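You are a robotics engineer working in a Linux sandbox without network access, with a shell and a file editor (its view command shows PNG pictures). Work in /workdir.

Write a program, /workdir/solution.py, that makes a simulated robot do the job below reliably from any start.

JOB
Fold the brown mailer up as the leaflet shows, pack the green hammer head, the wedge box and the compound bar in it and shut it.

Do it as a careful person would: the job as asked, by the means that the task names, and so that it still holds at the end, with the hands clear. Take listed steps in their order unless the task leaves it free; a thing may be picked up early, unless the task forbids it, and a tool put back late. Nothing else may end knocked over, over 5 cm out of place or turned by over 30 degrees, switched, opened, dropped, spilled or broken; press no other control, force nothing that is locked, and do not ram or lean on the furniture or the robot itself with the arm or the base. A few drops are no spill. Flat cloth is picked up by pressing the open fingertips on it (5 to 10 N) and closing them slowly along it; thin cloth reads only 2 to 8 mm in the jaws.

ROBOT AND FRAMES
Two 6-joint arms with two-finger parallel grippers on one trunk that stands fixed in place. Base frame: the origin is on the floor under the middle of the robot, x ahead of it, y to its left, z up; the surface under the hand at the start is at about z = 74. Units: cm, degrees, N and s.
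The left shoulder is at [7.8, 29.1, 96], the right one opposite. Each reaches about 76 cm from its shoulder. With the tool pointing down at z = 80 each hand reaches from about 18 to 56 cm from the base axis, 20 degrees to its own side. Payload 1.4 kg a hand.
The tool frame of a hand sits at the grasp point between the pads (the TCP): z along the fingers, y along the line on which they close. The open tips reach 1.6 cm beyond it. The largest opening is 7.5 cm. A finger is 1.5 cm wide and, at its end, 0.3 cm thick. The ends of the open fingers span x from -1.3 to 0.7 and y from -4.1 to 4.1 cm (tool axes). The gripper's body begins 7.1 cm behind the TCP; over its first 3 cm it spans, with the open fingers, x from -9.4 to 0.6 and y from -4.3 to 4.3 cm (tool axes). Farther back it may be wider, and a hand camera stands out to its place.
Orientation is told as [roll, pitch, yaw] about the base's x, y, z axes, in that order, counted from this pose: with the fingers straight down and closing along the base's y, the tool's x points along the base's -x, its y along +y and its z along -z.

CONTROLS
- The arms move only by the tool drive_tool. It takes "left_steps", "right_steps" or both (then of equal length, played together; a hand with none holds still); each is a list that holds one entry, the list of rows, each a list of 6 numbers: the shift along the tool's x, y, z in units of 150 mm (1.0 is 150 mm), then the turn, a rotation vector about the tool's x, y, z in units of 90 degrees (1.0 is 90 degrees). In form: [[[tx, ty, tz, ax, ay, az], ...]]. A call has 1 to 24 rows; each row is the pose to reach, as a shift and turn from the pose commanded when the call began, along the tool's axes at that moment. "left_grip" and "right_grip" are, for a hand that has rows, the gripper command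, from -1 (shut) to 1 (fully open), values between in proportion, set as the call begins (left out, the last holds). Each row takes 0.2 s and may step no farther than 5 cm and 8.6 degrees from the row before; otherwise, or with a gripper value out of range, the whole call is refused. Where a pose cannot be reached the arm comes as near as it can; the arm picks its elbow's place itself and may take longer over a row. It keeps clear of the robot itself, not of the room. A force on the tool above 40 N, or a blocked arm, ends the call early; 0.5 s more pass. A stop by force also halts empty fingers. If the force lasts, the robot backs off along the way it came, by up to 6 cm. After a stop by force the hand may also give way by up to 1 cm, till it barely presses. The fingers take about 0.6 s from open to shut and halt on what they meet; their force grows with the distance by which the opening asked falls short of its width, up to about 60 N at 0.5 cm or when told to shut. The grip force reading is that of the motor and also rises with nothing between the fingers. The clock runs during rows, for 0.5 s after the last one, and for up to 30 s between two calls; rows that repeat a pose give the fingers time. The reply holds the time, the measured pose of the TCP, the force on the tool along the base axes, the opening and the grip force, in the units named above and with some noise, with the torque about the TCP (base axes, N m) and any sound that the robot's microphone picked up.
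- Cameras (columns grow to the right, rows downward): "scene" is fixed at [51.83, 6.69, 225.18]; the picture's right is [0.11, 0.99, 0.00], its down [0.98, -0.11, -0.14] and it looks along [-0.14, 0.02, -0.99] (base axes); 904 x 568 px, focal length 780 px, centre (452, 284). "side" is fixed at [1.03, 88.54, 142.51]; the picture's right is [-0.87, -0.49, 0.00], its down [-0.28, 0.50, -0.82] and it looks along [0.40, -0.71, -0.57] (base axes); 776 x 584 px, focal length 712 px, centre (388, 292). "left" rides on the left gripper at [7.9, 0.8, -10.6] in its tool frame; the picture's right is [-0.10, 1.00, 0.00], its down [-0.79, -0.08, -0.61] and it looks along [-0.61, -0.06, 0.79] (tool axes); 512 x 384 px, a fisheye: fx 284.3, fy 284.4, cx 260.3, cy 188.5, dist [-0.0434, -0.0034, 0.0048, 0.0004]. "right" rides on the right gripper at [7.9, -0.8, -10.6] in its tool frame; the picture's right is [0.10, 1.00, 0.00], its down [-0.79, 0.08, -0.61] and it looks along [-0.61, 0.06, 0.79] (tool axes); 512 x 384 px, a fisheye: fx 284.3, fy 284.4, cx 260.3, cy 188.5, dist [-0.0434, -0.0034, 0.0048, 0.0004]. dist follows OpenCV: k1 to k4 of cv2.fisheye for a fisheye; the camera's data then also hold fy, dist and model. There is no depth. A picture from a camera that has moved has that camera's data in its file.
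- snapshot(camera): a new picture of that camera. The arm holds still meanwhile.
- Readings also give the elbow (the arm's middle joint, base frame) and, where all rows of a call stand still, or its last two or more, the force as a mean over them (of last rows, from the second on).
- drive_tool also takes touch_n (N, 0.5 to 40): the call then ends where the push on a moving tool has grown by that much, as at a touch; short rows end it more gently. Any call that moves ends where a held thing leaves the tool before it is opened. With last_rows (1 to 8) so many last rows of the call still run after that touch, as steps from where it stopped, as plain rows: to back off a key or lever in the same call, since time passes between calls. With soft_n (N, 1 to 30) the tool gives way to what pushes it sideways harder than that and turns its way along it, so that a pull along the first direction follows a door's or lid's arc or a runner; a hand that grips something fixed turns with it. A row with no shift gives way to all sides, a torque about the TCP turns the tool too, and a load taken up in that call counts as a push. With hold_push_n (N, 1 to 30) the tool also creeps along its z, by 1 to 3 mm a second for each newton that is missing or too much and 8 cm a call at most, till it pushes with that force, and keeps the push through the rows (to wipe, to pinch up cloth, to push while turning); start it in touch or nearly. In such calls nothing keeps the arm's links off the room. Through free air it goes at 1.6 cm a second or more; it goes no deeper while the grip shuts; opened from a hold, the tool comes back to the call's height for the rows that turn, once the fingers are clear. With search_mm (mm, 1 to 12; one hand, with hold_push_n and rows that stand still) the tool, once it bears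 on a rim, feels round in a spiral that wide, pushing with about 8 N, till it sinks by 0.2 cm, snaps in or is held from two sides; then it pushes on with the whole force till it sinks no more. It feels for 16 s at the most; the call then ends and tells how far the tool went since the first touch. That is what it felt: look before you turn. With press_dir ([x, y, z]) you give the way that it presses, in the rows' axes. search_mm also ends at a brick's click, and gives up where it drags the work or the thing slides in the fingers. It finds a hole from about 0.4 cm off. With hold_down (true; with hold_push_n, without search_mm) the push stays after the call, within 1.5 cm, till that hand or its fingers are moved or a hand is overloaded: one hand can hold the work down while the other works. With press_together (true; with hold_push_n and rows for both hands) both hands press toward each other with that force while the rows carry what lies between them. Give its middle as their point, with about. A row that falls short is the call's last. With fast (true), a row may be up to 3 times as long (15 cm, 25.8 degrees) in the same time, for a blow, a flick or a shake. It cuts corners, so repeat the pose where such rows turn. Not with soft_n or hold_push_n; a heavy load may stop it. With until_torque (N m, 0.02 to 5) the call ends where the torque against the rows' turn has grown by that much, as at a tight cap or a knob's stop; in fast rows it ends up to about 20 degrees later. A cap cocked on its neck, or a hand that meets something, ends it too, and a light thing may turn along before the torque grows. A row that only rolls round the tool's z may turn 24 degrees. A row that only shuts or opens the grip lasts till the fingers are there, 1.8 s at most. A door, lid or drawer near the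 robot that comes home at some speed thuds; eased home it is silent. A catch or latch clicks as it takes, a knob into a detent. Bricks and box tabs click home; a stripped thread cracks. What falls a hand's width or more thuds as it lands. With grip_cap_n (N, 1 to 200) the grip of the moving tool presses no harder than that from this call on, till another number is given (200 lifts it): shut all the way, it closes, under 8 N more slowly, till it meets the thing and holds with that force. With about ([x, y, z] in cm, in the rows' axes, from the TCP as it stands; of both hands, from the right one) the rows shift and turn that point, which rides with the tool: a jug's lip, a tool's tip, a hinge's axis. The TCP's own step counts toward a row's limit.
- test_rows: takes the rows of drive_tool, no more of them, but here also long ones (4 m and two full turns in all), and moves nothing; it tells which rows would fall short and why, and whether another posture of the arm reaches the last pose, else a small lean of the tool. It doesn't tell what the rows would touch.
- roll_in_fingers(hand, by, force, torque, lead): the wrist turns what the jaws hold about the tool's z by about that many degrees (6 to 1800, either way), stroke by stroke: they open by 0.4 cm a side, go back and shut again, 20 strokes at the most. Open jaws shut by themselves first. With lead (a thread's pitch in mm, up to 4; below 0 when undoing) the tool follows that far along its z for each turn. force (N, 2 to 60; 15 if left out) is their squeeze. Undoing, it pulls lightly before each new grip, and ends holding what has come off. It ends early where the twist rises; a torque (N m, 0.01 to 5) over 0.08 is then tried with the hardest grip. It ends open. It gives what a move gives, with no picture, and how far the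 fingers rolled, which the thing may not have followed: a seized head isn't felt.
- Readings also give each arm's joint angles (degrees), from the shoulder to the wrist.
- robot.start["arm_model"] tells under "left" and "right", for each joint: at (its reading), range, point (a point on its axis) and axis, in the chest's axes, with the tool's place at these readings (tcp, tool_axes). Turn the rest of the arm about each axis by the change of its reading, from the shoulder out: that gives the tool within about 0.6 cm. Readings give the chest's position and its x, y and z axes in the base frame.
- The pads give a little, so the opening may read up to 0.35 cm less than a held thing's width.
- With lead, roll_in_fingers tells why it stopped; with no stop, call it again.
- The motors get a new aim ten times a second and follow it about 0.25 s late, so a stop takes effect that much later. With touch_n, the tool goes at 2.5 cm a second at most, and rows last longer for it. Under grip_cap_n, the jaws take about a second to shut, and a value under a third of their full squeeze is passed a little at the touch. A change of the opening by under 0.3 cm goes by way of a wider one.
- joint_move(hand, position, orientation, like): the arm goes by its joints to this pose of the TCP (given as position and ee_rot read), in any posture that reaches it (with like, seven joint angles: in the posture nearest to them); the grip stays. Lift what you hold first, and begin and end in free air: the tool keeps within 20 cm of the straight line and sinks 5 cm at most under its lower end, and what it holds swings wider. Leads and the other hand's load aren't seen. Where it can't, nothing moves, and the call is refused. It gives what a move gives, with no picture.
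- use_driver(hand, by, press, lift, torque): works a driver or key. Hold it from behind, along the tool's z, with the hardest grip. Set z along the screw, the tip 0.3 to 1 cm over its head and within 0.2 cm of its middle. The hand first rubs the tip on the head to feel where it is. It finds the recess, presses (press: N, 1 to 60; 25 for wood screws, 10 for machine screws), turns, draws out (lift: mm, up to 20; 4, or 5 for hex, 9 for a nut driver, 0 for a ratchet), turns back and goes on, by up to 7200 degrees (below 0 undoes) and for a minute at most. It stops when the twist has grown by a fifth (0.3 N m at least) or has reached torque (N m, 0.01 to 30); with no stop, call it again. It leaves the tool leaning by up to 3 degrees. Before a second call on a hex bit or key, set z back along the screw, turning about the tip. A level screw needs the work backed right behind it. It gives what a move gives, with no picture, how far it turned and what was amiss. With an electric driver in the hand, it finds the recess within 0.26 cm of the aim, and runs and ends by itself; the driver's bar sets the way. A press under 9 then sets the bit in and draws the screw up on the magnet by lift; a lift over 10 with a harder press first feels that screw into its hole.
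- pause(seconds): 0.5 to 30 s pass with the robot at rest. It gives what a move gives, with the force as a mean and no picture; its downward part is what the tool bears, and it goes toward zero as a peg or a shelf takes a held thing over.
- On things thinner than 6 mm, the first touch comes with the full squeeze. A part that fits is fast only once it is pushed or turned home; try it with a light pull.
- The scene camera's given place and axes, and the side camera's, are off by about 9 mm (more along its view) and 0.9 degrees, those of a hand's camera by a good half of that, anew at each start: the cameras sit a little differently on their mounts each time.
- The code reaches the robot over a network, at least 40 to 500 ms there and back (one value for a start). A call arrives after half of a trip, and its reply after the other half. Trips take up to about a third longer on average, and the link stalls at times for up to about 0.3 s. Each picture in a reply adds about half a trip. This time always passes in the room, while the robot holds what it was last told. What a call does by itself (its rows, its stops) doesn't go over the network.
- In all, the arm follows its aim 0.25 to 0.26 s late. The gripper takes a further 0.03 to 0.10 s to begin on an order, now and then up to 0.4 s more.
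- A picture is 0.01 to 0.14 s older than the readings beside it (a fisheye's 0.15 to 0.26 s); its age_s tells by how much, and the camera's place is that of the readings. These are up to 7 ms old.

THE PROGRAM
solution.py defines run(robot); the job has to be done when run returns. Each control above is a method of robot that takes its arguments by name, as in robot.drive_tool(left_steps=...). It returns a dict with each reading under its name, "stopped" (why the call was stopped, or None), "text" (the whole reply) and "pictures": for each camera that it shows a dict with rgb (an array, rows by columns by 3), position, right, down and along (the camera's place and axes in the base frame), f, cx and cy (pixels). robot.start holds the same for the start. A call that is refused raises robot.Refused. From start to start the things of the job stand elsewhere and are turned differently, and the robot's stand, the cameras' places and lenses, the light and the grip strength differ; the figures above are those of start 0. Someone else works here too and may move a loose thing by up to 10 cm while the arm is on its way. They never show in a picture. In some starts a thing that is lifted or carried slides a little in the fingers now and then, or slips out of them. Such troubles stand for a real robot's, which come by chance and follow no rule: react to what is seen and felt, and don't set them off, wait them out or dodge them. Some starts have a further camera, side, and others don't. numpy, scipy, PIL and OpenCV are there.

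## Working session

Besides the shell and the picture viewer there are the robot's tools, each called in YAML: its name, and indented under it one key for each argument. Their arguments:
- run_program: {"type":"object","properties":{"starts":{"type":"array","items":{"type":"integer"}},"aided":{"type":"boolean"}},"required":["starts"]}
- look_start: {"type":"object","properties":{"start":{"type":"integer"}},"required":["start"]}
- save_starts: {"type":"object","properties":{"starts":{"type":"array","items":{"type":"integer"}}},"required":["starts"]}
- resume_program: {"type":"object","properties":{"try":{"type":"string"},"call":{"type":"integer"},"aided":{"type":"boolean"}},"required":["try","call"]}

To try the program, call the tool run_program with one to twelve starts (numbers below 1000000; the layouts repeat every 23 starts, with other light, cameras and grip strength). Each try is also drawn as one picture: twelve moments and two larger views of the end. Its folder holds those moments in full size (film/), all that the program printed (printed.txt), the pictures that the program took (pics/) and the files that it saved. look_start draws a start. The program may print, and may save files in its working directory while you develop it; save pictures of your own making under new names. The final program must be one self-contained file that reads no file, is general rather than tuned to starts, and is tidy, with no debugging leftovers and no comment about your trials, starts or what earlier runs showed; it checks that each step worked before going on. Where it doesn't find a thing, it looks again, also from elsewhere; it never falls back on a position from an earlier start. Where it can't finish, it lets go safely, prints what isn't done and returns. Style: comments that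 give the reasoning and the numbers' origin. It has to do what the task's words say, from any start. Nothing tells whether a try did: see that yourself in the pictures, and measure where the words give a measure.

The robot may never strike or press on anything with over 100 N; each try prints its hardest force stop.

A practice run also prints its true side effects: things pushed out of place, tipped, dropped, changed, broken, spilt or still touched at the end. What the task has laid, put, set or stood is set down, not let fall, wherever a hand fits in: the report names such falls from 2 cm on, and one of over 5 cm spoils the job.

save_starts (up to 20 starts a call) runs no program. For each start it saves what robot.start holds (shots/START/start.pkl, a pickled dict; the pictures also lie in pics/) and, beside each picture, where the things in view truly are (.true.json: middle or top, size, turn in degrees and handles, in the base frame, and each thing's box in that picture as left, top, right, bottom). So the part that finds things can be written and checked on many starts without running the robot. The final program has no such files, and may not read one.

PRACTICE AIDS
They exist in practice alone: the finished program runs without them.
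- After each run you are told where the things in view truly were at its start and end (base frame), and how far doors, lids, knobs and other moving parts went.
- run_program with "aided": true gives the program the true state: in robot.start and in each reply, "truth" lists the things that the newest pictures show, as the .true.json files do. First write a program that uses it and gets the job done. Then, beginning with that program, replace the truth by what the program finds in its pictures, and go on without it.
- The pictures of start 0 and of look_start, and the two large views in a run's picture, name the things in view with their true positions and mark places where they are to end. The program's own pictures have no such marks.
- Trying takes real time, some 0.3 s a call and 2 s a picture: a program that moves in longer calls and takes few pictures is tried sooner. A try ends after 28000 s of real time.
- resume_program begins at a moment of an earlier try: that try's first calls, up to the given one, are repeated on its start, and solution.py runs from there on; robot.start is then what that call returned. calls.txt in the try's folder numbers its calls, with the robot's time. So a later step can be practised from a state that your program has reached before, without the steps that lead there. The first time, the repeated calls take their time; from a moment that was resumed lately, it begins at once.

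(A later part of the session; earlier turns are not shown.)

```bash
cd /workdir; cat new/h_fold.py
```

```text
def locked(side):
    return {side + " wall": 90, side + " rim": 82, side + " liner": 98, side + " front ear": 90, side + " back ear": 90}


class Hands(Arranger):
    pincher = held = None
    sprung = 68

    def frame(self, h):
        return turn(UP, self.box["yaw"]) * [-SIGN[h], 1, 1]

    def way(self, h, place, axes, force=ZERO, step=2.5, finger=0):
        B = self.frame(h)
        arm, force = B @ axes[:, 1] * finger, B @ force
        return Way(self.centre + B @ place - arm, B @ axes * [1, -SIGN[h], 1], np.r_[force, np.cross(arm, force)], step)

    def go(self, h, *ways, **options):
        self.move({h: [self.way(h, *w) for w in ways]}, **options)

    def fly(self, h, *way):
        self.jump(h, self.way(h, *way))

    def lag(self, h):
        return self.frame(h).T @ (self.aim[h].place - self.tip(h)[0])

    def insist(self, h, most, within=0.2, tries=3):
        for _ in range(tries):
            if norm(self.lag(h)) < within:
                break
            force = self.load(h)
            force *= min(1, most / norm(force))
            self.move({h: [self.aim[h]._replace(wrench=np.r_[force, self.aim[h].wrench[3:]])]})
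        return norm(self.lag(h))

    def trace(self, h, *ways, most=5, **options):
        extra = ZERO
        for way in ways:
            way = self.way(h, *way)
            self.move({h: [way._replace(wrench=way.wrench + np.r_[extra, ZERO])]}, **options)
            self.follow()
            extra = 0.3 * extra + 0.7 * (self.load(h) - way.wrench[:3])
            extra *= min(1, most / norm(extra))
        return norm(self.lag(h))

    def hold(self, h, u, v, axes, force=18, height=0.3):
        p = vec(u, v, height)
        self.go(h, (p + 1.5 * UP, axes), (p + 0.8 * UP, axes), width=0)
        p = p + self.lag(h) * [1, 1, 0]
        self.go(h, (p, axes, ZERO, 0.4), (p, axes, -2 * UP), (p, axes, -force * UP))

    def lift(self, h, by=8):
        p, R = self.aim[h][:2]
        self.move({h: [Way(p, R), Way(p + by * UP, R)]})

    def pinch(self, h, angle, force=0, moment=0, r=2.5):
        place = np.interp(r, [2.5, 12], [5, 7]), -6.15 - r * cos(angle), 0.14 + r * sin(angle)
        way = self.way(h, place, grip(28, min(90 - angle, 22), 0), -force * UP)
        return way._replace(wrench=way.wrench + np.r_[ZERO, self.frame("right") @ (-moment * U)])

    def take_front(self, h):
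        if self.pincher == h:
            return
        if self.pincher:
            self.let_go()
            self.park(*SIGN)
            self.see()
        angle = self.box["front"]
        self.expect({"front": 86})
        self.jump(h, self.pinch(h, 82, r=12))
        self.move({h: [self.pinch(h, angle, r=8.5)]}, width=7, rest=1, grip_cap_n=200)
        self.move({h: [self.pinch(h, angle)]})
        self.go(h, width=0, rest=1)
        self.move({h: [self.pinch(h, 86, 2, 6)]})
        require(0.08 < self.opening(h) < 0.7, "the fingers missed the front wall")
        self.pincher, self.sprung = h, max(angle, 66)

    def let_go(self):
        if h := self.pincher:
            self.follow()
            self.pincher = self.held = None
            self.expect({"front": self.sprung})
            self.move({h: [self.pinch(h, 87)]})
            self.move({h: [self.pinch(h, 87)] * 2 + [self.pinch(h, 87, r=12)]}, width=4.5)

    def bring(self, h, *pose):
        goal = self.station(*pose)
        if norm(goal[:2] - self.centre[:2]) > 1.8 or abs(wrap(goal[2] - self.box["yaw"])) > 3:
            skew = wrap(self.box["yaw"] + 90)
            carrier = h if SIGN[h] * skew < 10 else OTHER[h]
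            self.take_front(carrier)
            self.box.update(zip(POSE, goal))
            self.held = None
            self.move({carrier: [self.pinch(carrier, 85)]})
            self.insist(carrier, 4, 0.7, 2)
        self.take_front(h)

    def anchor(self, h, *pose):
        self.bring(h, *pose)
        self.move({h: [self.pinch(h, 87, 13, 6)]})
        self.see()
        p, R = self.tip(h)
        self.held = turn(UP, -self.box["yaw"]) @ (self.centre - p), self.box["yaw"] - heading(R[:, 1])

    def follow(self):
        if self.held:
            (offset, twist), (p, R) = self.held, self.tip(self.pincher)
            yaw = wrap(heading(R[:, 1]) + twist)
            self.box.update(zip(POSE, [*(p + turn(UP, yaw) @ offset)[:2], yaw]))


class Walls(Hands):
    def nip(self, h):
        def at(angle, force=0, share=1.05, z=0, step=2.5, shove=0):
            R = turn(U, 2.2 - angle) @ grip(camera=0)
            inner = np.sign(R[1, 1]) * width
            return vec(4, -5.75, CARD + z) + shift - R[:, 1] * inner * (1 - share), R, vec(0, shove, -force), step, inner * (share - 0.5)

        width, shift, lifted = 7.5, ZERO, 0
        self.fly(h, *at(0, z=6))
        for squeeze in (20, 20, 26, 16):
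            self.go(h, at(0, z=1.5), at(0, z=0.8), width=width, grip_cap_n=200)
            shift = self.lag(h) * [1, 1, 0]
            self.go(h, at(0, step=0.4), at(0, 18, 0.77))
            self.go(h, *[at(0, 18, share) for share in (0.8, 0.82, 0.85, 0.9)], width=5.2, grip_cap_n=squeeze)
            width = self.opening(h)
            self.go(h, *[at(angle, 18, shove=angle / 10) for angle in (4, 12, 20, 28, 35)])
            lifted += self.opening(h) > 5.7
            self.note("nip", width, h)
            width = 7.5
            self.go(h, at(35, 18), at(21, 12, 1), at(8, 6, 1), at(8), at(4, z=1.5), width=width, grip_cap_n=200)
            if lifted == 2:
                break
        self.lift(h, 4)

    def raise_front(self):
        def at(angle, force, push, bite=2):
            edge = vec(4, -6.15 - 6.7 * cos(angle), 6.7 * sin(angle))
            return edge + bite * vec(0, sin(22), -cos(22)), R, force * vec(0, cos(push), sin(push)), 1, 3

        h, R, holder = "right", grip(28, 22, 0), grip(35, 0, 0)
        if self.box["front"] < 14:
            self.lay_out(self.front_station())
            self.expect({"front": 16})
            self.nip(h)
            self.see()
        self.expect({"front": 54})
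        self.fly(h, (4, -14, 6), R, ZERO, 2.5, 3)
        self.fly("left", (4, 1.5, 6), holder)
        self.hold("left", 4, 1.5, holder)
        self.go(h, ((4, -14, 1.5), R, ZERO, 2, 3), ((4, -14, 0.6), R, ZERO, 0.5, 3), width=6)
        self.insist(h, 2, 0.25, 2)
        self.go(h, ((4, -11.9, 0.5), R, self.aim[h].wrench[2] * UP + 2 * V, 0.7, 3))
        self.note("down", h)
        brace = self.aim["left"]._replace(wrench=self.aim["left"].wrench + np.r_[self.frame(h) @ (-4 * V), ZERO])
        self.move({h: [self.way(h, *at(*x)) for x in ((22, 5, 30), (30, 6, 35), (40, 6, 33))], "left": [brace]})
        self.note("hooked", h)
        self.trace(h, at(52, 6, 27), at(66, 6.5, 18), at(80, 7, 10), at(92, 7.5, -3), most=3.5)
        self.note("up", h)
        self.go(h, at(80, 4, 10), at(60, 1, 20), at(35, 0, 0, 1))
        self.lift("left", 9)
        self.park("left")
        self.lift(h, 5)
        self.park(h)

    def front_station(self):
        return self.station(max(39, self.edge + 14.5), -4, -86)

    def crease_front(self):
        h = "left"
        self.bring(h, 39, -3, -86)
        self.move({h: [self.pinch(h, angle, 4, 30) for angle in stages(90, 131, 7)]})
        self.note("over", h)
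        self.move({h: [self.pinch(h, 110, 3, 15), self.pinch(h, 85)]})
        self.let_go()
        self.park(h)

    def tilt(self, h, angle):
        way, B = self.pinch(h, 85), self.frame(h)
        R, pivot = B @ turn(V, angle) @ B.T, self.centre + B @ (24.5 * U)
        self.move({h: [way, Way(pivot + R @ (way.place - pivot), R @ way.axes)]})

    def behind(self, angle, r=20.2, share=1, out=0):
        R = grip(*blend(angle, {10: (58, 0, -90, 5), 50: (58, 0, -90, -5), 90: (58, 0, -85, -18), 112: (38, -25, -45, -8), 130: (15, -22, -28, 0), 155: (10, -8, -25, 0)}))
        along, normal = vec(0, cos(angle), sin(angle)), vec(0, -sin(angle), cos(angle))
        gap = np.interp(angle, [0, 15, 90, 150], [-0.4, 1.2, 0.5, 0.2])
        place = vec(np.interp(angle, [20, 80, 120], [6.5, 5.5, 4]) + out, 6.15, 0.14) + r * along - gap * normal
        return place, R, share * np.interp(angle, [133, 160], [38, 66]) / r * normal, 1.8

    def raise_back(self):
        at, steep = self.behind, grip(12, 12, 0)
        place, R = at(0)[:2]
        self.bring("left", 37, -3, -110)
        self.see()
        self.fly("right", place + (8, 0, 8), R)
        self.tilt("left", 7)
        self.go("right", (place + (6, 0, 1.2), R), (place + (5, 0, 0), R, ZERO, 0.6), width=0)
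        self.note("before", "right")
        self.go("right", (place + self.lag("right")[2] * UP, R, ZERO, 1))
        self.note("under", "right")
        self.let_go()
        self.expect({"back": 3})
        self.see()
        self.expect({"back": 46})
        self.fly("left", (1, -0.5, 12), steep)
        self.go("left", width=0, rest=1)
        self.hold("left", 1, 0.5, steep)
        self.go("right", at(8, share=0.5), *[at(angle) for angle in stages(8, 82, 10)])
        self.note("up", "right")
        self.go("right", at(70, share=0.6), at(58, share=0.3), at(42, share=0), at(42, share=0, out=12))
        self.lift("left", 9)
        self.park(*SIGN)

    def crease_back(self):
        at, flat, angle = self.behind, grip(34, 5, -150), self.box["back"]
        if norm(self.centre[:2] - (37, -4)) > 4.5 or abs(wrap(self.box["yaw"] + 111)) > 8:
            self.bring("left", 37, -3, -110)
            self.let_go()
            self.see()
        self.expect({"back": 79})
        self.fly("left", (16, -0.5, 10), flat)
        self.hold("left", 15, -0.5, flat, 20)
        holding = self.aim["left"]
        self.fly("right", *at(angle - 6, share=0, out=12))
        self.go("right", at(angle - 6, share=0), at(max(angle, 70), share=0.6), at(85), at(100), at(112, 17), at(120, 13), width=0)
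        self.move({"left": [holding._replace(wrench=holding.wrench + np.r_[self.frame("left") @ (4 * V), ZERO])]})
        self.trace("right", at(122, 10), at(118, 8, 0.8), at(114, 6.5, 0.7), at(112, 5.3, 0.6), at(112, 5.3, 0.6))
        self.trace("right", *[at(a, 5.3) for a in stages(112, 158, 10)], at(158, 5.3))
        self.note("over", "right")
        self.move({"left": [holding], "right": [self.way("right", *at(*x)) for x in ((145, 5.3, 0.6), (128, 5.3, 0.5), (112, 5.3, 0.3), (100, 5.5, 0.1), (80, 6, 0), (80, 6, 0, 14))]})
        self.park("right")
        self.lift("left", 9)
        self.park("left")

    def ear(self, h, end, to=147):
        def at(angle, force=2):
            along, normal = vec(cos(angle), -end * sin(angle), 0), vec(-sin(angle), -end * cos(angle), 0)
            leans = {-40: (38, -4, -90), 0: (42, -12, -90), 35: (42, -3, -115), 70: (30, 16, -148), 130: (26, 26, -163)} if end > 0 else {-10: (25, 18, -150), 55: (33, 18, -148), 125: (35, 4, -157)}
            z = blend(angle, {-15: 1.3, 50: 1.9, 147: 1.6}) if end > 0 else 2.8
            return vec(10, 6.15 * end, z) + 4.3 * along - 0.55 * normal, grip(*blend(angle, leans)), force * normal, 1.5

        first = at(-50 if end > 0 else -35, 0)
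        self.fly(h, first[0] + (9, -2, 6), first[1])
        self.go(h, (first[0] + (6, 0, 2), first[1]), first, at(-35, 0), at(-15, 0), width=0)
        self.trace(h, *[at(a) for a in stages(0, to, 15)], at(to), most=4)
        self.note("ear", h)
        self.go(h, at(125, 1), at(100, 0), ((15, 0, 6), at(55)[1]), ((20, 0, 9), at(55)[1]))
        self.follow()

    def fold_ears(self, h):
        self.anchor(OTHER[h], 40, -SIGN[h] / 2, -90)
        for end, name in ((1, h + " back ear"), (-1, h + " front ear")):
            if self.box[name] < 62:
                self.expect({name: 80})
                self.ear(h, end)
        self.park(h)

    def on_side(self, wall, roll=0, width=6.8, share=1):
        def along(angle):
            return vec(cos(angle), 0, sin(angle))

        total = wall + roll
        top = min(90, max(roll / 2, 1.5 * roll - 60))
        gap, r = blend(total, {0: (0, 3.7), 20: (0.45, 3.7), 90: (0.45, 4.6), 180: (0.2, 4.9), 270: (0.2, 5.4)})
        place = vec(10.32, -1, 0.14) + 6.7 * along(wall) + 0.68 * along(wall + top) + r * along(total) - gap * along(total + 90)
        side, pitch, force, push = blend(total, {0: (58, 8, 2.5, 90), 25: (58, 16, 2.5, 115), 50: (51, 25, 2.5, 140), 90: (40, 25, 2.5, 180), 105: (37, 25, 5, 200),
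                                                 145: (28, 25, 5, 244), 180: (20, 25, 5, 262), 225: (8, 25, 6, 275), 250: (0, 25, 6, 270), 270: (0, 25, 0, 270)})
        return place, grip(side) @ turn(V, -pitch), share * force * along(push), 1.3, width / 2

    def raise_side(self, h, wall, roll):
        at, holder = self.on_side, OTHER[h]
        if wall < 15:
            R, anchored = at(0)[1], self.aim[holder]
            self.fly(h, (27, -1, 7), R)
            self.tilt(holder, 4.5)
            self.go(h, ((27, -1, 2.2), R), ((26, -1, 1.1), R, ZERO, 0.5), ((22.5, -1, 1.1), R, ZERO, 1), width=0)
            self.note("under", h)
            self.move({holder: [Way(*anchored[:2]), anchored]})
            self.follow()
            self.go(h, *[at(angle, width=0) for angle in stages(0, 45, 9)])
            wall, roll = 50, 0
        else:
            place, R, *rest = at(wall, roll, share=0)
            place = place + 1.5 * vec(sin(wall + roll), 0, -cos(wall + roll))
            self.go(h, width=6.8, rest=1, grip_cap_n=200)
            self.fly(h, place - 9 * R[:, 2], R, *rest)
            self.go(h, (place, R, *rest))
        self.go(h, *[at(angle, roll) for angle in stages(min(wall, 85), 90, 10)], width=6.8)
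        self.note("up", h)
        self.trace(h, *[at(90, angle) for angle in stages(0, 55, 14) if angle > roll])
        self.note("half", h)

    def behind_lid(self, angle, force=0, out=0, step=2.5):
        return vec(7.5 + out, 6.65 + 11 * cos(angle), 11 * sin(angle)), grip(58), -force * V, step

    def prop(self, h):
        at, clear = self.behind_lid, ((22, 0, 14), grip(45))
        self.fly(h, *clear)
        self.go(h, at(64, out=12), at(62), at(72), at(90, 1, step=0.7), width=0)
        self.note("propped", h)
        self.go(h, at(76, step=0.7), at(70, out=12), clear)

    def lock_side(self, h):
        at, holder = self.on_side, OTHER[h]
        self.anchor(holder, 40, -SIGN[h] / 2, -90)
        wall, roll = self.box[h + " wall"], min(143, self.box[h + " rim"] + self.box[h + " liner"])
        self.expect(locked(h))
        self.raise_side(h, wall, roll)
        if self.box["back"] < 85:
            self.expect({"back": 89})
            self.move({holder: [self.pinch(holder, 90, 2, 10)]})
            self.sprung = 80
            self.let_go()
            self.prop(holder)
            self.take_front(holder)
            self.move({holder: [self.pinch(holder, 90, 4, 10)]})
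        self.sprung = 88
        self.go(h, *[at(90, angle) for angle in stages(55, 95, 10) if angle > roll])
        self.note("level", h)
        self.trace(h, *[at(90, angle, 5.8) for angle in stages(95, 128, 11) if angle > roll], width=5.8)
        self.trace(h, at(90, 143, 4.2), at(90, 150, 4.2), width=4.2)
        self.note("down", h)
        self.go(h, at(90, 160, 2.8), at(90, 170, 1.8), at(90, 180, 1), width=0, grip_cap_n=200, rest=3)
        self.note("shut", h)
        R = at(90, 180)[1]
        if self.opening(h) < 1.4:
            self.go(h, ((10, -1, 1.4), R), ((10, -1, 1.3), R, -10 * UP), ((10, -1, 1), R, -20 * UP), width=0, grip_cap_n=10)
            self.note("pressed", h)
            self.go(h, ((10, -1, 1.4), R))
        self.go(h, ((10, -1, 1.4), R), ((10, -1, 1.5), R), ((10, -1, 10), R), width=6, grip_cap_n=200)
        self.park(h)


class Lid(Walls):
    def on_lid(self, lid, u, s, out=0):
        return vec(u, 6.15, 6.85) + turn(U, lid) @ (0, out, s)

    def lean(self):
        return self.box["lid"] + 1.55 * (self.box["back"] - 90)

    def swing_wing(self, h, to=105):
        def at(angle, moment=0, out=0):
            R = grip(42, 0, 0, angle)
            way = self.way(h, self.on_lid(0, 9.2, 7.6) + turn(UP, -angle) @ (3.4 * U) - out * R[:, 2], R)
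            return way._replace(wrench=np.r_[ZERO, SIGN[h] * moment * UP])

        self.jump(h, at(0, out=7))
        self.move({h: [at(0, out=6), at(0)]}, width=7.5, grip_cap_n=200)
        self.go(h, width=0, rest=2)
        self.move({h: [at(a, 22) for a in stages(0, to, 8)]})
        self.note("swung", h)
        self.move({h: [at(to - 20, 12), at(58)]})
        self.move({h: [at(58)] * 2 + [at(58, out=7)]}, width=5)
        self.note("let", h)

    def squeeze_wing(self, h):
        R = grip(66, 0, 0, 8)
        rest = self.box["lid"] + 2 * (self.box["back"] - 90)

        def at(angle, width=6.8, share=1):
            force, lean = blend(angle, {50: (0, 0), 75: (2, 1), 100: (4.5, -1), 130: (4.5, -3)})
            along, normal = vec(cos(angle), -sin(angle), 0), vec(-sin(angle), -cos(angle), 0)
            push = force * share * vec(normal[0], min(normal[1], 0), 0)
            return self.on_lid(rest + lean, 9.2, 6.8) + 4.4 * along - 0.3 * normal + width / 2 * turn(UP, -8) @ V, R, push, 1.5

        self.fly(h, at(50)[0] + (6, 0, 1), R)
        self.go(h, at(50), at(70), width=6.8, grip_cap_n=200)
        self.trace(h, at(85), at(100), most=3)
        self.note("w100", h)
        self.trace(h, at(113, 6), at(125, 6), width=6, most=3)
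        self.trace(h, at(130, 4), width=4, most=3)
        self.note("w125", h)
        self.go(h, (self.on_lid(rest - 2, 6.4, 6.8, -0.6), R, -2 * U, 1), width=1.3, rest=2)
        self.note("w165", h)
        place = at(100, 6.5)[0]
        self.go(h, at(130, 5, 0), (place, R), (place + (8, 0, 2), R), width=6.5)
        self.note("winged", h)

    def fold_wing(self, h):
        self.anchor(OTHER[h], 38, 0, -90)
        if self.lean() < -4:
            self.prop(h)
        if self.box[h + " wing"] < 35:
            self.expect({h + " wing": 55})
            self.swing_wing(h)
            self.see()
            require(self.box[h + " wing"] > 35, "the wing slipped out of the fingers")
        self.expect({h + " wing": 91})
        self.squeeze_wing(h)
        self.park(h)

    def bend_flap(self, h, to=70):
        def at(angle, moment=0, out=0):
            R = grip(55, angle, 0)
            way = self.way(h, self.on_lid(-3 - angle / 14, 4, 12) + turn(U, angle) @ (3 * UP) - out * R[:, 2], R)
            return way._replace(wrench=np.r_[self.frame(h) @ (moment / 10 * V), self.frame("right") @ (moment * U)])

        self.anchor(OTHER[h], 38, 0, -90)
        self.expect({"flap": 38})
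        self.jump(h, at(0, out=9))
        self.move({h: [at(0, out=8), at(0)]}, width=7.5)
        self.go(h, width=0, rest=2)
        self.move({h: [at(a, 32) for a in stages(0, to, 8)]})
        self.note("flap", h)
        self.move({h: [at(to - 20, 16), at(to / 2)]})
        self.move({h: [at(to / 2)] * 2 + [at(to / 2, out=9)]}, width=5)
        self.park(h)
        self.let_go()
        self.park(*SIGN)

    def shut(self):
        h, lid0, flap0 = "right", self.lean(), self.box["flap"]

        def at(lid, flap, width=7.2):
            r = np.interp(flap, [70, 105], [4.7, 4.2])
            R, moment = turn(U, lid + flap), min(21.5, 0.52 * (flap - flap0))
            excess = moment * (r + 12 * cos(flap)) / r - np.interp(lid, [lid0, 22, 45], [0, 32, 42])
            reach = r * sin(flap) - 0.45 * cos(flap) + 0.35
            lean = max(0, lid - np.degrees(np.arccos(min(1, reach / width))))
            if flap < 100:
                force = R @ vec(0, -moment / r, -excess / (12 * sin(flap)))
            else:
                force = -moment / r * R @ V + excess / 8 * turn(U, lid) @ V
            axes = grip(np.interp(lid + flap, [50, 130], [50, 25]), lean, 0)
            return self.on_lid(lid, 0, 12) + R @ (0, 0.45, r), axes, force, 1.2, -width / 2 * np.sign(axes[1, 1])

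        def backstop(force=0, out=0):
            return vec(3 + 4 * out, 7 + min(out, 1.5), 5 + out), grip(58, 0, -90, -4), -force * V

        def press(lid, lean, force, s=7):
            axes = grip(20, lean, 0)
            return self.on_lid(lid, 0, s, 0.3), axes, -force * UP, 0.5, 3.75 * np.sign(axes[1, 1])

        self.expect({"lid": 89, "flap": 91})
        self.fly("left", (22, 0, 14), grip(45))
        self.go("left", backstop(out=4), backstop(out=1), width=0)
        place, *rest = at(lid0, flap0)
        self.fly(h, place + (2, -1, 3.5), *rest)
        self.go(h, width=7.2, rest=2)
        self.go(h, at(lid0, flap0), at(lid0 / 2 + 8, flap0 + 4), at(15, flap0 + 12))
        self.trace(h, at(21, flap0 + 24), at(22, flap0 / 2 + 58), at(22, 92), most=3)
        self.note("s1", h)
        self.go(h, at(23, 102, 5.4), width=5.4)
        self.note("s1", h)
        self.go("left", backstop(1))
        self.trace(h, at(30, 107, 5.4), at(38, 108, 5.4), most=3)
        self.note("s2", h)
        self.go("left", backstop(2.5))
        self.trace(h, at(44, 108, 6), at(51, 108, 6), at(56, 108, 6), width=6, most=3)
        self.note("s2", h)
        self.trace(h, at(62, 108, 6), at(68, 108, 6), most=3)
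        self.note("s3", h)
        self.move({h: [self.way(h, *press(71, 24, 7))], "left": [self.way("left", *backstop())]}, right_grip=1)
        self.note("s4", h)
        self.go(h, press(76, 10, 9), press(83, 0, 10), press(90, 0, 11), rest=2)
        self.note("s5", h)
        self.lift(h, 5)
        self.go("left", backstop(out=4))
        self.park(*SIGN)


class Folder(Lid):
    def pack(self, name):
        self.set_aside(name)
        grasp, R = self.pick(name, [25]), grip(0, 25)
        h = grasp.hand
        u = -SIGN[h] * THINGS[name].slot
        spot = self.centre + self.frame(h) @ (21, -1.5, 0)
        beside = Grasp(h, spot, wrap(self.box["yaw"] + 90 - bearing(h, spot)), 25, 0)
        self.move({h: [clasp(Grasp(h, *(a + (b - a) * t for a, b in zip(grasp[1:], beside[1:]))), 3.3) for t in np.linspace(0, 1, 7)]})
        self.go(h, ((17, -1.5, 9), R), ((u, -1.5, 9), R), ((u, 0, 7.5), R), ((u, 0.2, 2.5), R))
        self.note("over", h)
        self.put(h, name, self.way(h, (u, 0.2, 0.6), R))
        self.go(h, ((u, -4, 11), R))
        self.shoot(h, *self.fixed)
        self.go(h, ((22, -4, 13), R))
        self.park(h)
        self.things[name] = self.centre + self.frame(h) @ (u, 0.2, 0), self.box["yaw"] + 90

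    def retreat(self):
        self.expect({"front": self.sprung} if self.pincher else {})
        self.pincher = self.held = None
        for h in SIGN:
            p, R = self.tip(h)
            for away in (6 * UP - 8 * R[:, 2], -5 * R[:, 2], 4 * UP)[:3 * (p[2] < 93)]:
                with suppress(Trouble):
                    self.move({h: [Way(p, R)]})
                    self.move({h: [Way(p, R), Way(p, R), Way(p + away, R)]}, width=min(7.5, self.opening(h) + 2.5), grip_cap_n=200)
                    break
        self.park(*SIGN)

    def attempt(self, action, *arguments):
        action(*arguments)

    def achieve(self, goal, done, action, *arguments):
        for _ in range(4):
            if done():
                return
            try:
                self.attempt(action, *arguments)
            except Trouble as trouble:
                print(f"{goal}: {trouble}; trying again")
                self.retreat()
                for name in THINGS.keys() & arguments:
                    self.seek(name)
            if action != self.set_aside:
                self.see()
        require(done(), goal)

    def bend(self, least, panels, action, *arguments):
        self.achieve("fold the " + " and the ".join(panels), lambda: min(self.box[name] for name in panels) > least, action, *arguments)

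    def job(self):
        self.calibrate(LEANS)
        self.survey()
        for name in THINGS:
            self.achieve(f"clear the {name} away", lambda: self.aside(*self.things[name]), self.set_aside, name)
        self.find_blank()
        self.lay_out(self.front_station())
        self.calibrate(LEANS[1::2])
        self.fold()

    def fold(self):
        self.bend(30, ["front"], self.raise_front)
        self.bend(61, ["front"], self.crease_front)
        self.bend(25, ["back"], self.raise_back)
        self.bend(64, ["back"], self.crease_back)
        for h in SIGN:
            self.bend(62, [h + " back ear", h + " front ear"], self.fold_ears, h)
        for h in ("right", "left"):
            self.clicks = 2 * (self.box[h + " liner"] > 80)
            self.achieve(f"lock the {h} side", lambda: self.clicks > 1 and self.box[h + " rim"] + self.box[h + " liner"] > 165, self.lock_side, h)
        if self.pincher and self.box["left wing"] < 20:
            self.let_go()
            self.park(*SIGN)
            self.see()
        for name in THINGS:
            self.achieve(f"pack the {name}", lambda: norm(self.things[name][0] - self.centre) < 10, self.pack, name)
        for h in SIGN:
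            self.bend(86, [h + " wing"], self.fold_wing, h)
        self.bend(28, ["flap"], self.bend_flap, "right")
        self.attempt(self.shut)
        self.see()
```

View /workdir/start0/pics/000_scene.png

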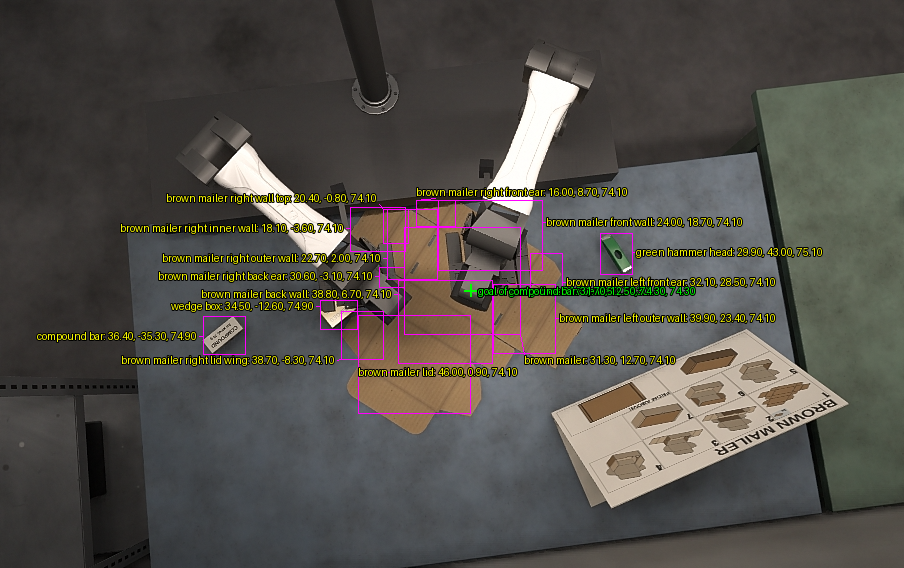

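```bash
cd /workdir; cat runs/052_start19*/notes.txt; cat ev.py q2.py q7.py rv.py load.py; ls runs | tail -12
```

```text
  calibrated 24 1 10 12 1 | t47 
  seek green hammer head None 0.5 51.2 56.0 177.0 | t47 
  seek wedge box None 0.63 46.4 -28.4 105.0 | t47 
  seek compound bar None 0.7 36.0 -15.6 6.0 | t47 
#52 set_aside wedge box
  close wedge box 0.83 46.4 -28.15 108.0 | t54 
  got 3.93 | t60 
#62 set_aside compound bar
  close compound bar 0.86 36.0 -15.1 9.0 | t72 
  got 3.12 | t78 
   >> heard: thud
  route [array([ 39.,  -4., -86.])] 3.02 | t92 
  stroke [ 39.  -4. -86.] | t108 39.3 0.7 -87
  stroke [ 39.  -4. -86.] | t120 38.9 -2.6 -86
  stroke [ 39.  -4. -86.] | t133 38.8 -3.6 -86
  calibrated 37 2 16 17 2 | t159 
#136 raise_front
  route [array([ 39.,  -4., -86.])] 3.58 | t159 
  nip 6.62 [-0.   0.3  0.3] 6.32 | t170 
  nip 6.43 [-0.2  0.5  0.3] 6.17 | t178 
  SEE 40 | t182 38.6 -3.6 -86 fr=19
  down [ 0.1 -0.  -0.2] 6.01 | t193 
  hooked [ 0.2 -0.8 -0.6] 6.04 | t195 
  up [-0.1 -0.1 -0. ] 6.05 | t199 
  SEE 41 | t209 38.8 -3.7 -85 fr=50
#172 crease_front
  over [ 0.2 -0.3 -0.1] 0.25 | t220 
  SEE 42 | t227 39.1 -4.1 -85 fr=66
#186 raise_back
  SEE 43 | t238 37 -3.7 -110 fr=84
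  before [-0.2  0.  -0.3] 0.02 | t244 
  under [-0.3 -0.1 -0.2] 0.02 | t246 
  SEE 44 | t249 37.3 -3.4 -109 fr=66 ba=3
  up [-0.1  0.1  0.4] 0.02 | t262 
  SEE 45 | t272 37.4 -3.1 -107 ba=30
#219 crease_back
  over [-0.1 -0.4 -0.7] 0.02 | t300 
  SEE 46 | t310 37 -3 -109 Rbe=-3
#245 fold_ears left
  SEE 47 | t325 40 -1.4 -91 Lbe=-3
  SEE 48 | t335 40.1 -1.3 -91 fr=86 ba=75
  ear [-0.  -0.3 -0.2] 0.01 | t352 
  ear [-0.   0.3  0.3] 0.01 | t370 
  SEE 49 | t374 40.1 -1.3 -91 ba=72 Lfe=81 Lbe=77
#301 fold_ears right
  SEE 50 | t381 40.5 -1.1 -91
  SEE 51 | t391 40.4 -1.2 -91
  ear [-0.1 -0.3 -0.1] 0.0 | t409 
  ear [0.  0.4 0.2] 0.0 | t427 
  SEE 52 | t431 40.5 -1.2 -91 Rfe=81 Rbe=76
#351 lock_side right
  SEE 53 | t433 40.5 -1.2 -91
  under [-0.1  0.1  0.2] 0.0 | t440 
  up [ 0.4  0.3 -0.1] 6.83 | t447 
  half [-0.5  0.3  0.4] 6.84 | t451 
  propped [-0.1  0.   0.3] 0.0 | t461 
  level [-0.7  0.6  1. ] 6.84 | t474 
  down [-0.2  0.8  0.6] 4.24 | t479 
  shut [ 0.3  0.7 -0.3] 0.83 | t481 
   >> heard: click, click
   >> stopped in row 5 (right hand): the force on the tool passed its limit at 40 N (the readings are from after the stop); the commanded pose is now the measured one
  pressed [0.1 1.1 0.9] 0.92 | t485 
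  SEE 54 | t491 40.5 -0.6 -91 fr=90 ba=86 Rfe=90 Rw=90 Rr=83 Rl=96
#394 lock_side left
  SEE 55 | t497 40.4 -0.6 -91 Rbe=90
  SEE 56 | t506 40.6 -0.6 -91
  under [-0.1  0.1  0.4] 0.02 | t514 
  up [0.4 0.2 0.1] 6.85 | t520 
  half [-0.3  0.3  0.5] 6.86 | t524 
  level [-0.8  0.5  0.9] 6.86 | t526 
  down [-0.2  0.8  0.8] 4.25 | t531 
  shut [-0.1  0.7 -0.1] 0.84 | t533 
   >> heard: click, click
  pressed [-0.2  1.   0.8] 0.92 | t535 
  SEE 57 | t541 40.2 -1 -92 Lfe=90 Lw=90 Lr=83 Ll=96
  SEE 58 | t548 40.2 -1 -92 Lbe=90
#443 pack green hammer head
  close green hammer head 0.62 51.95 56.5 168.0 | t552 
  got 2.17 | t558 
  over [-0.2  0.4  0.4] 2.17 | t566 
  SEE 61 | t576 40.2 -1 -92
#464 pack wedge box
  close wedge box 0.83 56.25 -42.5 123.0 | t581 
  got 0.0 | t588 
pack the wedge box: the fingers closed to 0.0 cm on the wedge box; trying again
  seek wedge box None 0.49 62.8 -43.6 120.0 | t593 
  SEE 64 | t593 40.2 -1 -92
#481 pack wedge box
  close wedge box 0.81 62.55 -43.35 123.0 | t599 
  got 3.95 | t606 
   >> stopped in row 8 (right hand): the held thing left the tool; the commanded pose is now the measured one
pack the wedge box: stopped in row 8 (right hand): the held thing left the tool; the commanded pose is now the measured one; trying again
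  seek wedge box None 0.5 61.2 -43.2 126.0 | t613 
  SEE 67 | t613 40.2 -1 -92
#499 pack wedge box
  close wedge box 0.82 61.2 -42.95 126.0 | t619 
  got 3.94 | t625 
  over [-0.1  0.1 -0.1] 3.92 | t634 
  SEE 70 | t644 40.2 -1 -92
#520 pack compound bar
  close compound bar 0.07 53.5 -46.5 135.0 | t649 
  seek compound bar None 0.22 77.2 26.0 150.0 | t651 
  seek compound bar left 0.02 70.0 -19.2 108.0 | t656 
  seek compound bar right 0.14 51.2 19.6 45.0 | t658 
  seek compound bar left 0.14 70.8 -39.6 123.0 | t662 
  seek compound bar right 0.07 43.2 4.8 135.0 | t666 
  seek compound bar left 0.14 17.6 -28.4 90.0 | t669 
  seek compound bar right 0.07 36.4 4.0 90.0 | t673 
pack the compound bar: the compound bar is nowhere to be seen; trying again
  seek compound bar None 0.22 77.2 26.0 150.0 | t673 
  seek compound bar left 0.02 72.0 -24.0 108.0 | t678 
  seek compound bar right 0.09 36.4 4.4 90.0 | t681 
  seek compound bar left 0.13 70.8 -38.0 102.0 | t684 
  seek compound bar right 0.08 69.2 -48.0 135.0 | t688 
  seek compound bar left 0.15 17.6 -28.4 90.0 | t692 
  seek compound bar right 0.08 47.6 13.2 168.0 | t695 
FAIL Trouble('the compound bar is nowhere to be seen') [('job', 1499), ('fold', 1516), ('achieve', 1483), ('seek', 842)]
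from rv import *
import sys,time
exec(open('dev2.py').read().split('class Spy')[0])
ERR={}
for a in sys.argv[1:]:
  for d in sorted(glob.glob('runs/'+a.split('/')[0].replace('_','_start'))):
    r=Run(d[5:]);e=r.eyes();prev=None;print('==',d[5:],r.trusted)
    for i,x in enumerate(r.shots):
        if 'gauge' not in x: continue
        uns=x.get('unsure',x.get('expected'));g=x['gauge'];e.box={**x['box'],**{k:v for k,v in (prev or {}).items() if k not in uns and k not in POSE}};e.unsure=uns if 'used' in x else {k:(prev or FLAT)[k] for k in uns}
        vs=[v for v in r.views(i) if v.name in r.trusted and (v.name not in SIGN or (v.place[2]>100 and abs(v.place[1])>28))]
        t=time.time();c,prev=e.read_box(vs);bad=[]
        for k in g:
            if k in POSE or k in x['fresh']:
                er=wrap(prev[k]-g[k]);ERR.setdefault(k.replace('left ','').replace('right ',''),[]).append(er)
                if abs(er)>{'x':.45,'y':.45,'yaw':1.8}.get(k,4.5): bad.append('%s %.1f/%.1f'%(brief(k),prev[k],g[k]))
        if bad or c>.22 or '/' in a: print(i,len(vs),'%.2f %.1fs'%(c,time.time()-t),*['%s=%.0f'%(brief(k),prev[k]) for k in uns],'!!'*bool(bad),*bad)
print(*['%s %.2f±%.2f'%(k,np.median(v),1.48*np.median(abs(v-np.median(v)))) for k,v in ERR.items()],sep='; ')
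from rv import *
np.set_printoptions(precision=2,suppress=True,linewidth=200)
res={(n,k):[] for n in THINGS for k in('pick','seek','all')}
for d in sorted(glob.glob('runs/049_*')+glob.glob('runs/05*_*')):
    try: r=Run(d[5:])
    except Exception as e: print(d,e);continue
    if getattr(r,'free',None) is None: continue
    T=r.shots[0]['true'];P=r.placings[0];G=lambda p:vec(P[0],P[1],0)+turn(UP,wrap(P[2]-T['yaw']))@vec(p[0]-T['x'],p[1]-T['y'],0)
    def ev(n,k,out,it,tag):
        sc,x,y,yaw=out;e=vec(x,y,0)-G(it);res[n,k].append((sc,norm(e),abs(wrap(2*(yaw-it[3]+90*('ham' in n)))/2),d[5:]+'/%s'%tag))
    cal=[i for i,x in enumerate(r.shots) if 'calibrate' in x['tag'] and x['clock']<60][:-1]
    e=r.eyes();vs=sum((r.views(i,e) for i in cal),[])
    for n in THINGS: ev(n,'all',search_thing(vs,THINGS[n],np.arange(10,80,.4),np.arange(-68,68,.4),r.free),r.shots[cal[-1]]['items'][n],'')
    for i,x in enumerate(r.shots):
        if x['tag'].endswith('pick'):
            v=r.views(i)[0];g=v.ground(np.array([[256,190.]]),0)[0]
            n=min(THINGS,key=lambda n:norm(G(x['items'][n])[:2]-g[:2]));it=x['items'][n];sp=np.arange(-15,15,.25)
            ev(n,'pick',search_thing([v],THINGS[n],it[0]+sp,it[1]+sp,r.free),it,i)
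        elif x['tag'].endswith('seek') and len(x['cams'])>1:
            for n in THINGS: ev(n,'seek',search_thing(r.views(i),THINGS[n],np.arange(10,80,.4),np.arange(-68,68,.4),r.free),x['items'][n],i)
for k,v in res.items():
    a=np.array([x[:3] for x in v]);print(k,len(v),'score',np.percentile(a[:,0],[0,50]),'pos',np.percentile(a[:,1],[50,90]),'yaw',np.percentile(a[:,2],[50,90]),['%.2f %.1f %d %s'%x for x in v if x[1]>(.8 if k[1]=='pick' else 1.6) or x[2]>(7 if k[1]=='pick' else 15)])
from rv import *
import sys
ims=[]
for a in sys.argv[1:]:
    n,k=a.split('/');r=Run(n.replace('_','_start'));k=int(k)
    for v in r.views(k): ims.append(crop(v,{**FLAT,**r.shots[k].get('gauge',r.shots[k]['box'])}))
    while len(ims)%4: ims.append(ims[0]*0)
sheet(ims,4)
from tools import *
exec(open('/workdir/load.py').read())
class Run:
    def __init__(s,name):
        s.dir=sorted(glob.glob('/workdir/runs/'+name))[0];s.__dict__.update(pickle.load(open(s.dir+'/shots.pkl','rb')))
        files=sorted(glob.glob(s.dir+'/pics/*.png'),key=lambda f:int(f.split('/')[-1].split('_')[0]));n=sum(len(x['cams']) for x in s.shots);files=files[len(files)-n:]
        for x in s.shots:
            x['files']=[files.pop(0) for c in x['cams']];assert all(f.endswith(c+'.png') for f,c in zip(x['files'],x['cams']))
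    def views(s,i,e=None):
        x=s.shots[i];out=[]
        for c,p,f,(pl,ax,cast) in zip(x['cams'],x['pics'],x['files'],x['poses']):
            rgb=cv2.imread(f)[...,::-1];v=View(c,{**p,'rgb':rgb},e.cast[c] if e else cast);v.rgb=rgb;v.place,v.axes=pl,ax;e and e.locate(v);v.hide(x['balls']);out.append(v)
        return out
    def eyes(s):
        import types
        st=start(int(s.dir.split('start')[-1])%23);e=Folder(types.SimpleNamespace(start=st));e.mount=s.mount;e.cast=s.cast;e.trusted=s.trusted
        for h in SIGN: e.arm[h].fix=s.fix[h]
        return e
def sheet(ims,n,size=(400,300)):
    ims=[cv2.resize(np.ascontiguousarray(i),size,interpolation=cv2.INTER_AREA) for i in ims]
    while len(ims)%n: ims.append(ims[0]*0)
    cv2.imwrite('/workdir/v/a.png',np.vstack([np.hstack(ims[i:i+n]) for i in range(0,len(ims),n)])[...,::-1])
def crop(v,box,size=(400,300),draw=(),pad=15):
    px=v.project(posed(box));lo=np.maximum(px.min(0)-pad,0);hi=np.minimum(px.max(0)+pad,v.rgb.shape[1::-1]);k=min(size/np.maximum(hi-lo,20));M=np.array([[k,0,-k*lo[0]],[0,k,-k*lo[1]]])
    im=cv2.warpAffine(v.rgb,M,size,flags=cv2.INTER_CUBIC);im=np.uint8(np.clip(im*(200/max(20,np.percentile(im,98))),0,255))
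    for b,c in draw:
        m=v.match(b,3)
        for p in v.project(posed(b,m.panel,m.point)): cv2.circle(im,tuple(((p-lo)*k).round().astype(int).tolist()),1,c,-1)
    return im
import glob
for _f in sorted(glob.glob('/workdir/new/[a-y]_*.py')): exec(compile(open(_f).read(),_f,'exec'))
np.set_printoptions(precision=2,suppress=True,linewidth=200)
050_start19
050_start21
050_start3
050_start4
050_start9
051_start0
052_start0
052_start1
052_start10
052_start11
052_start19
052_start4
```

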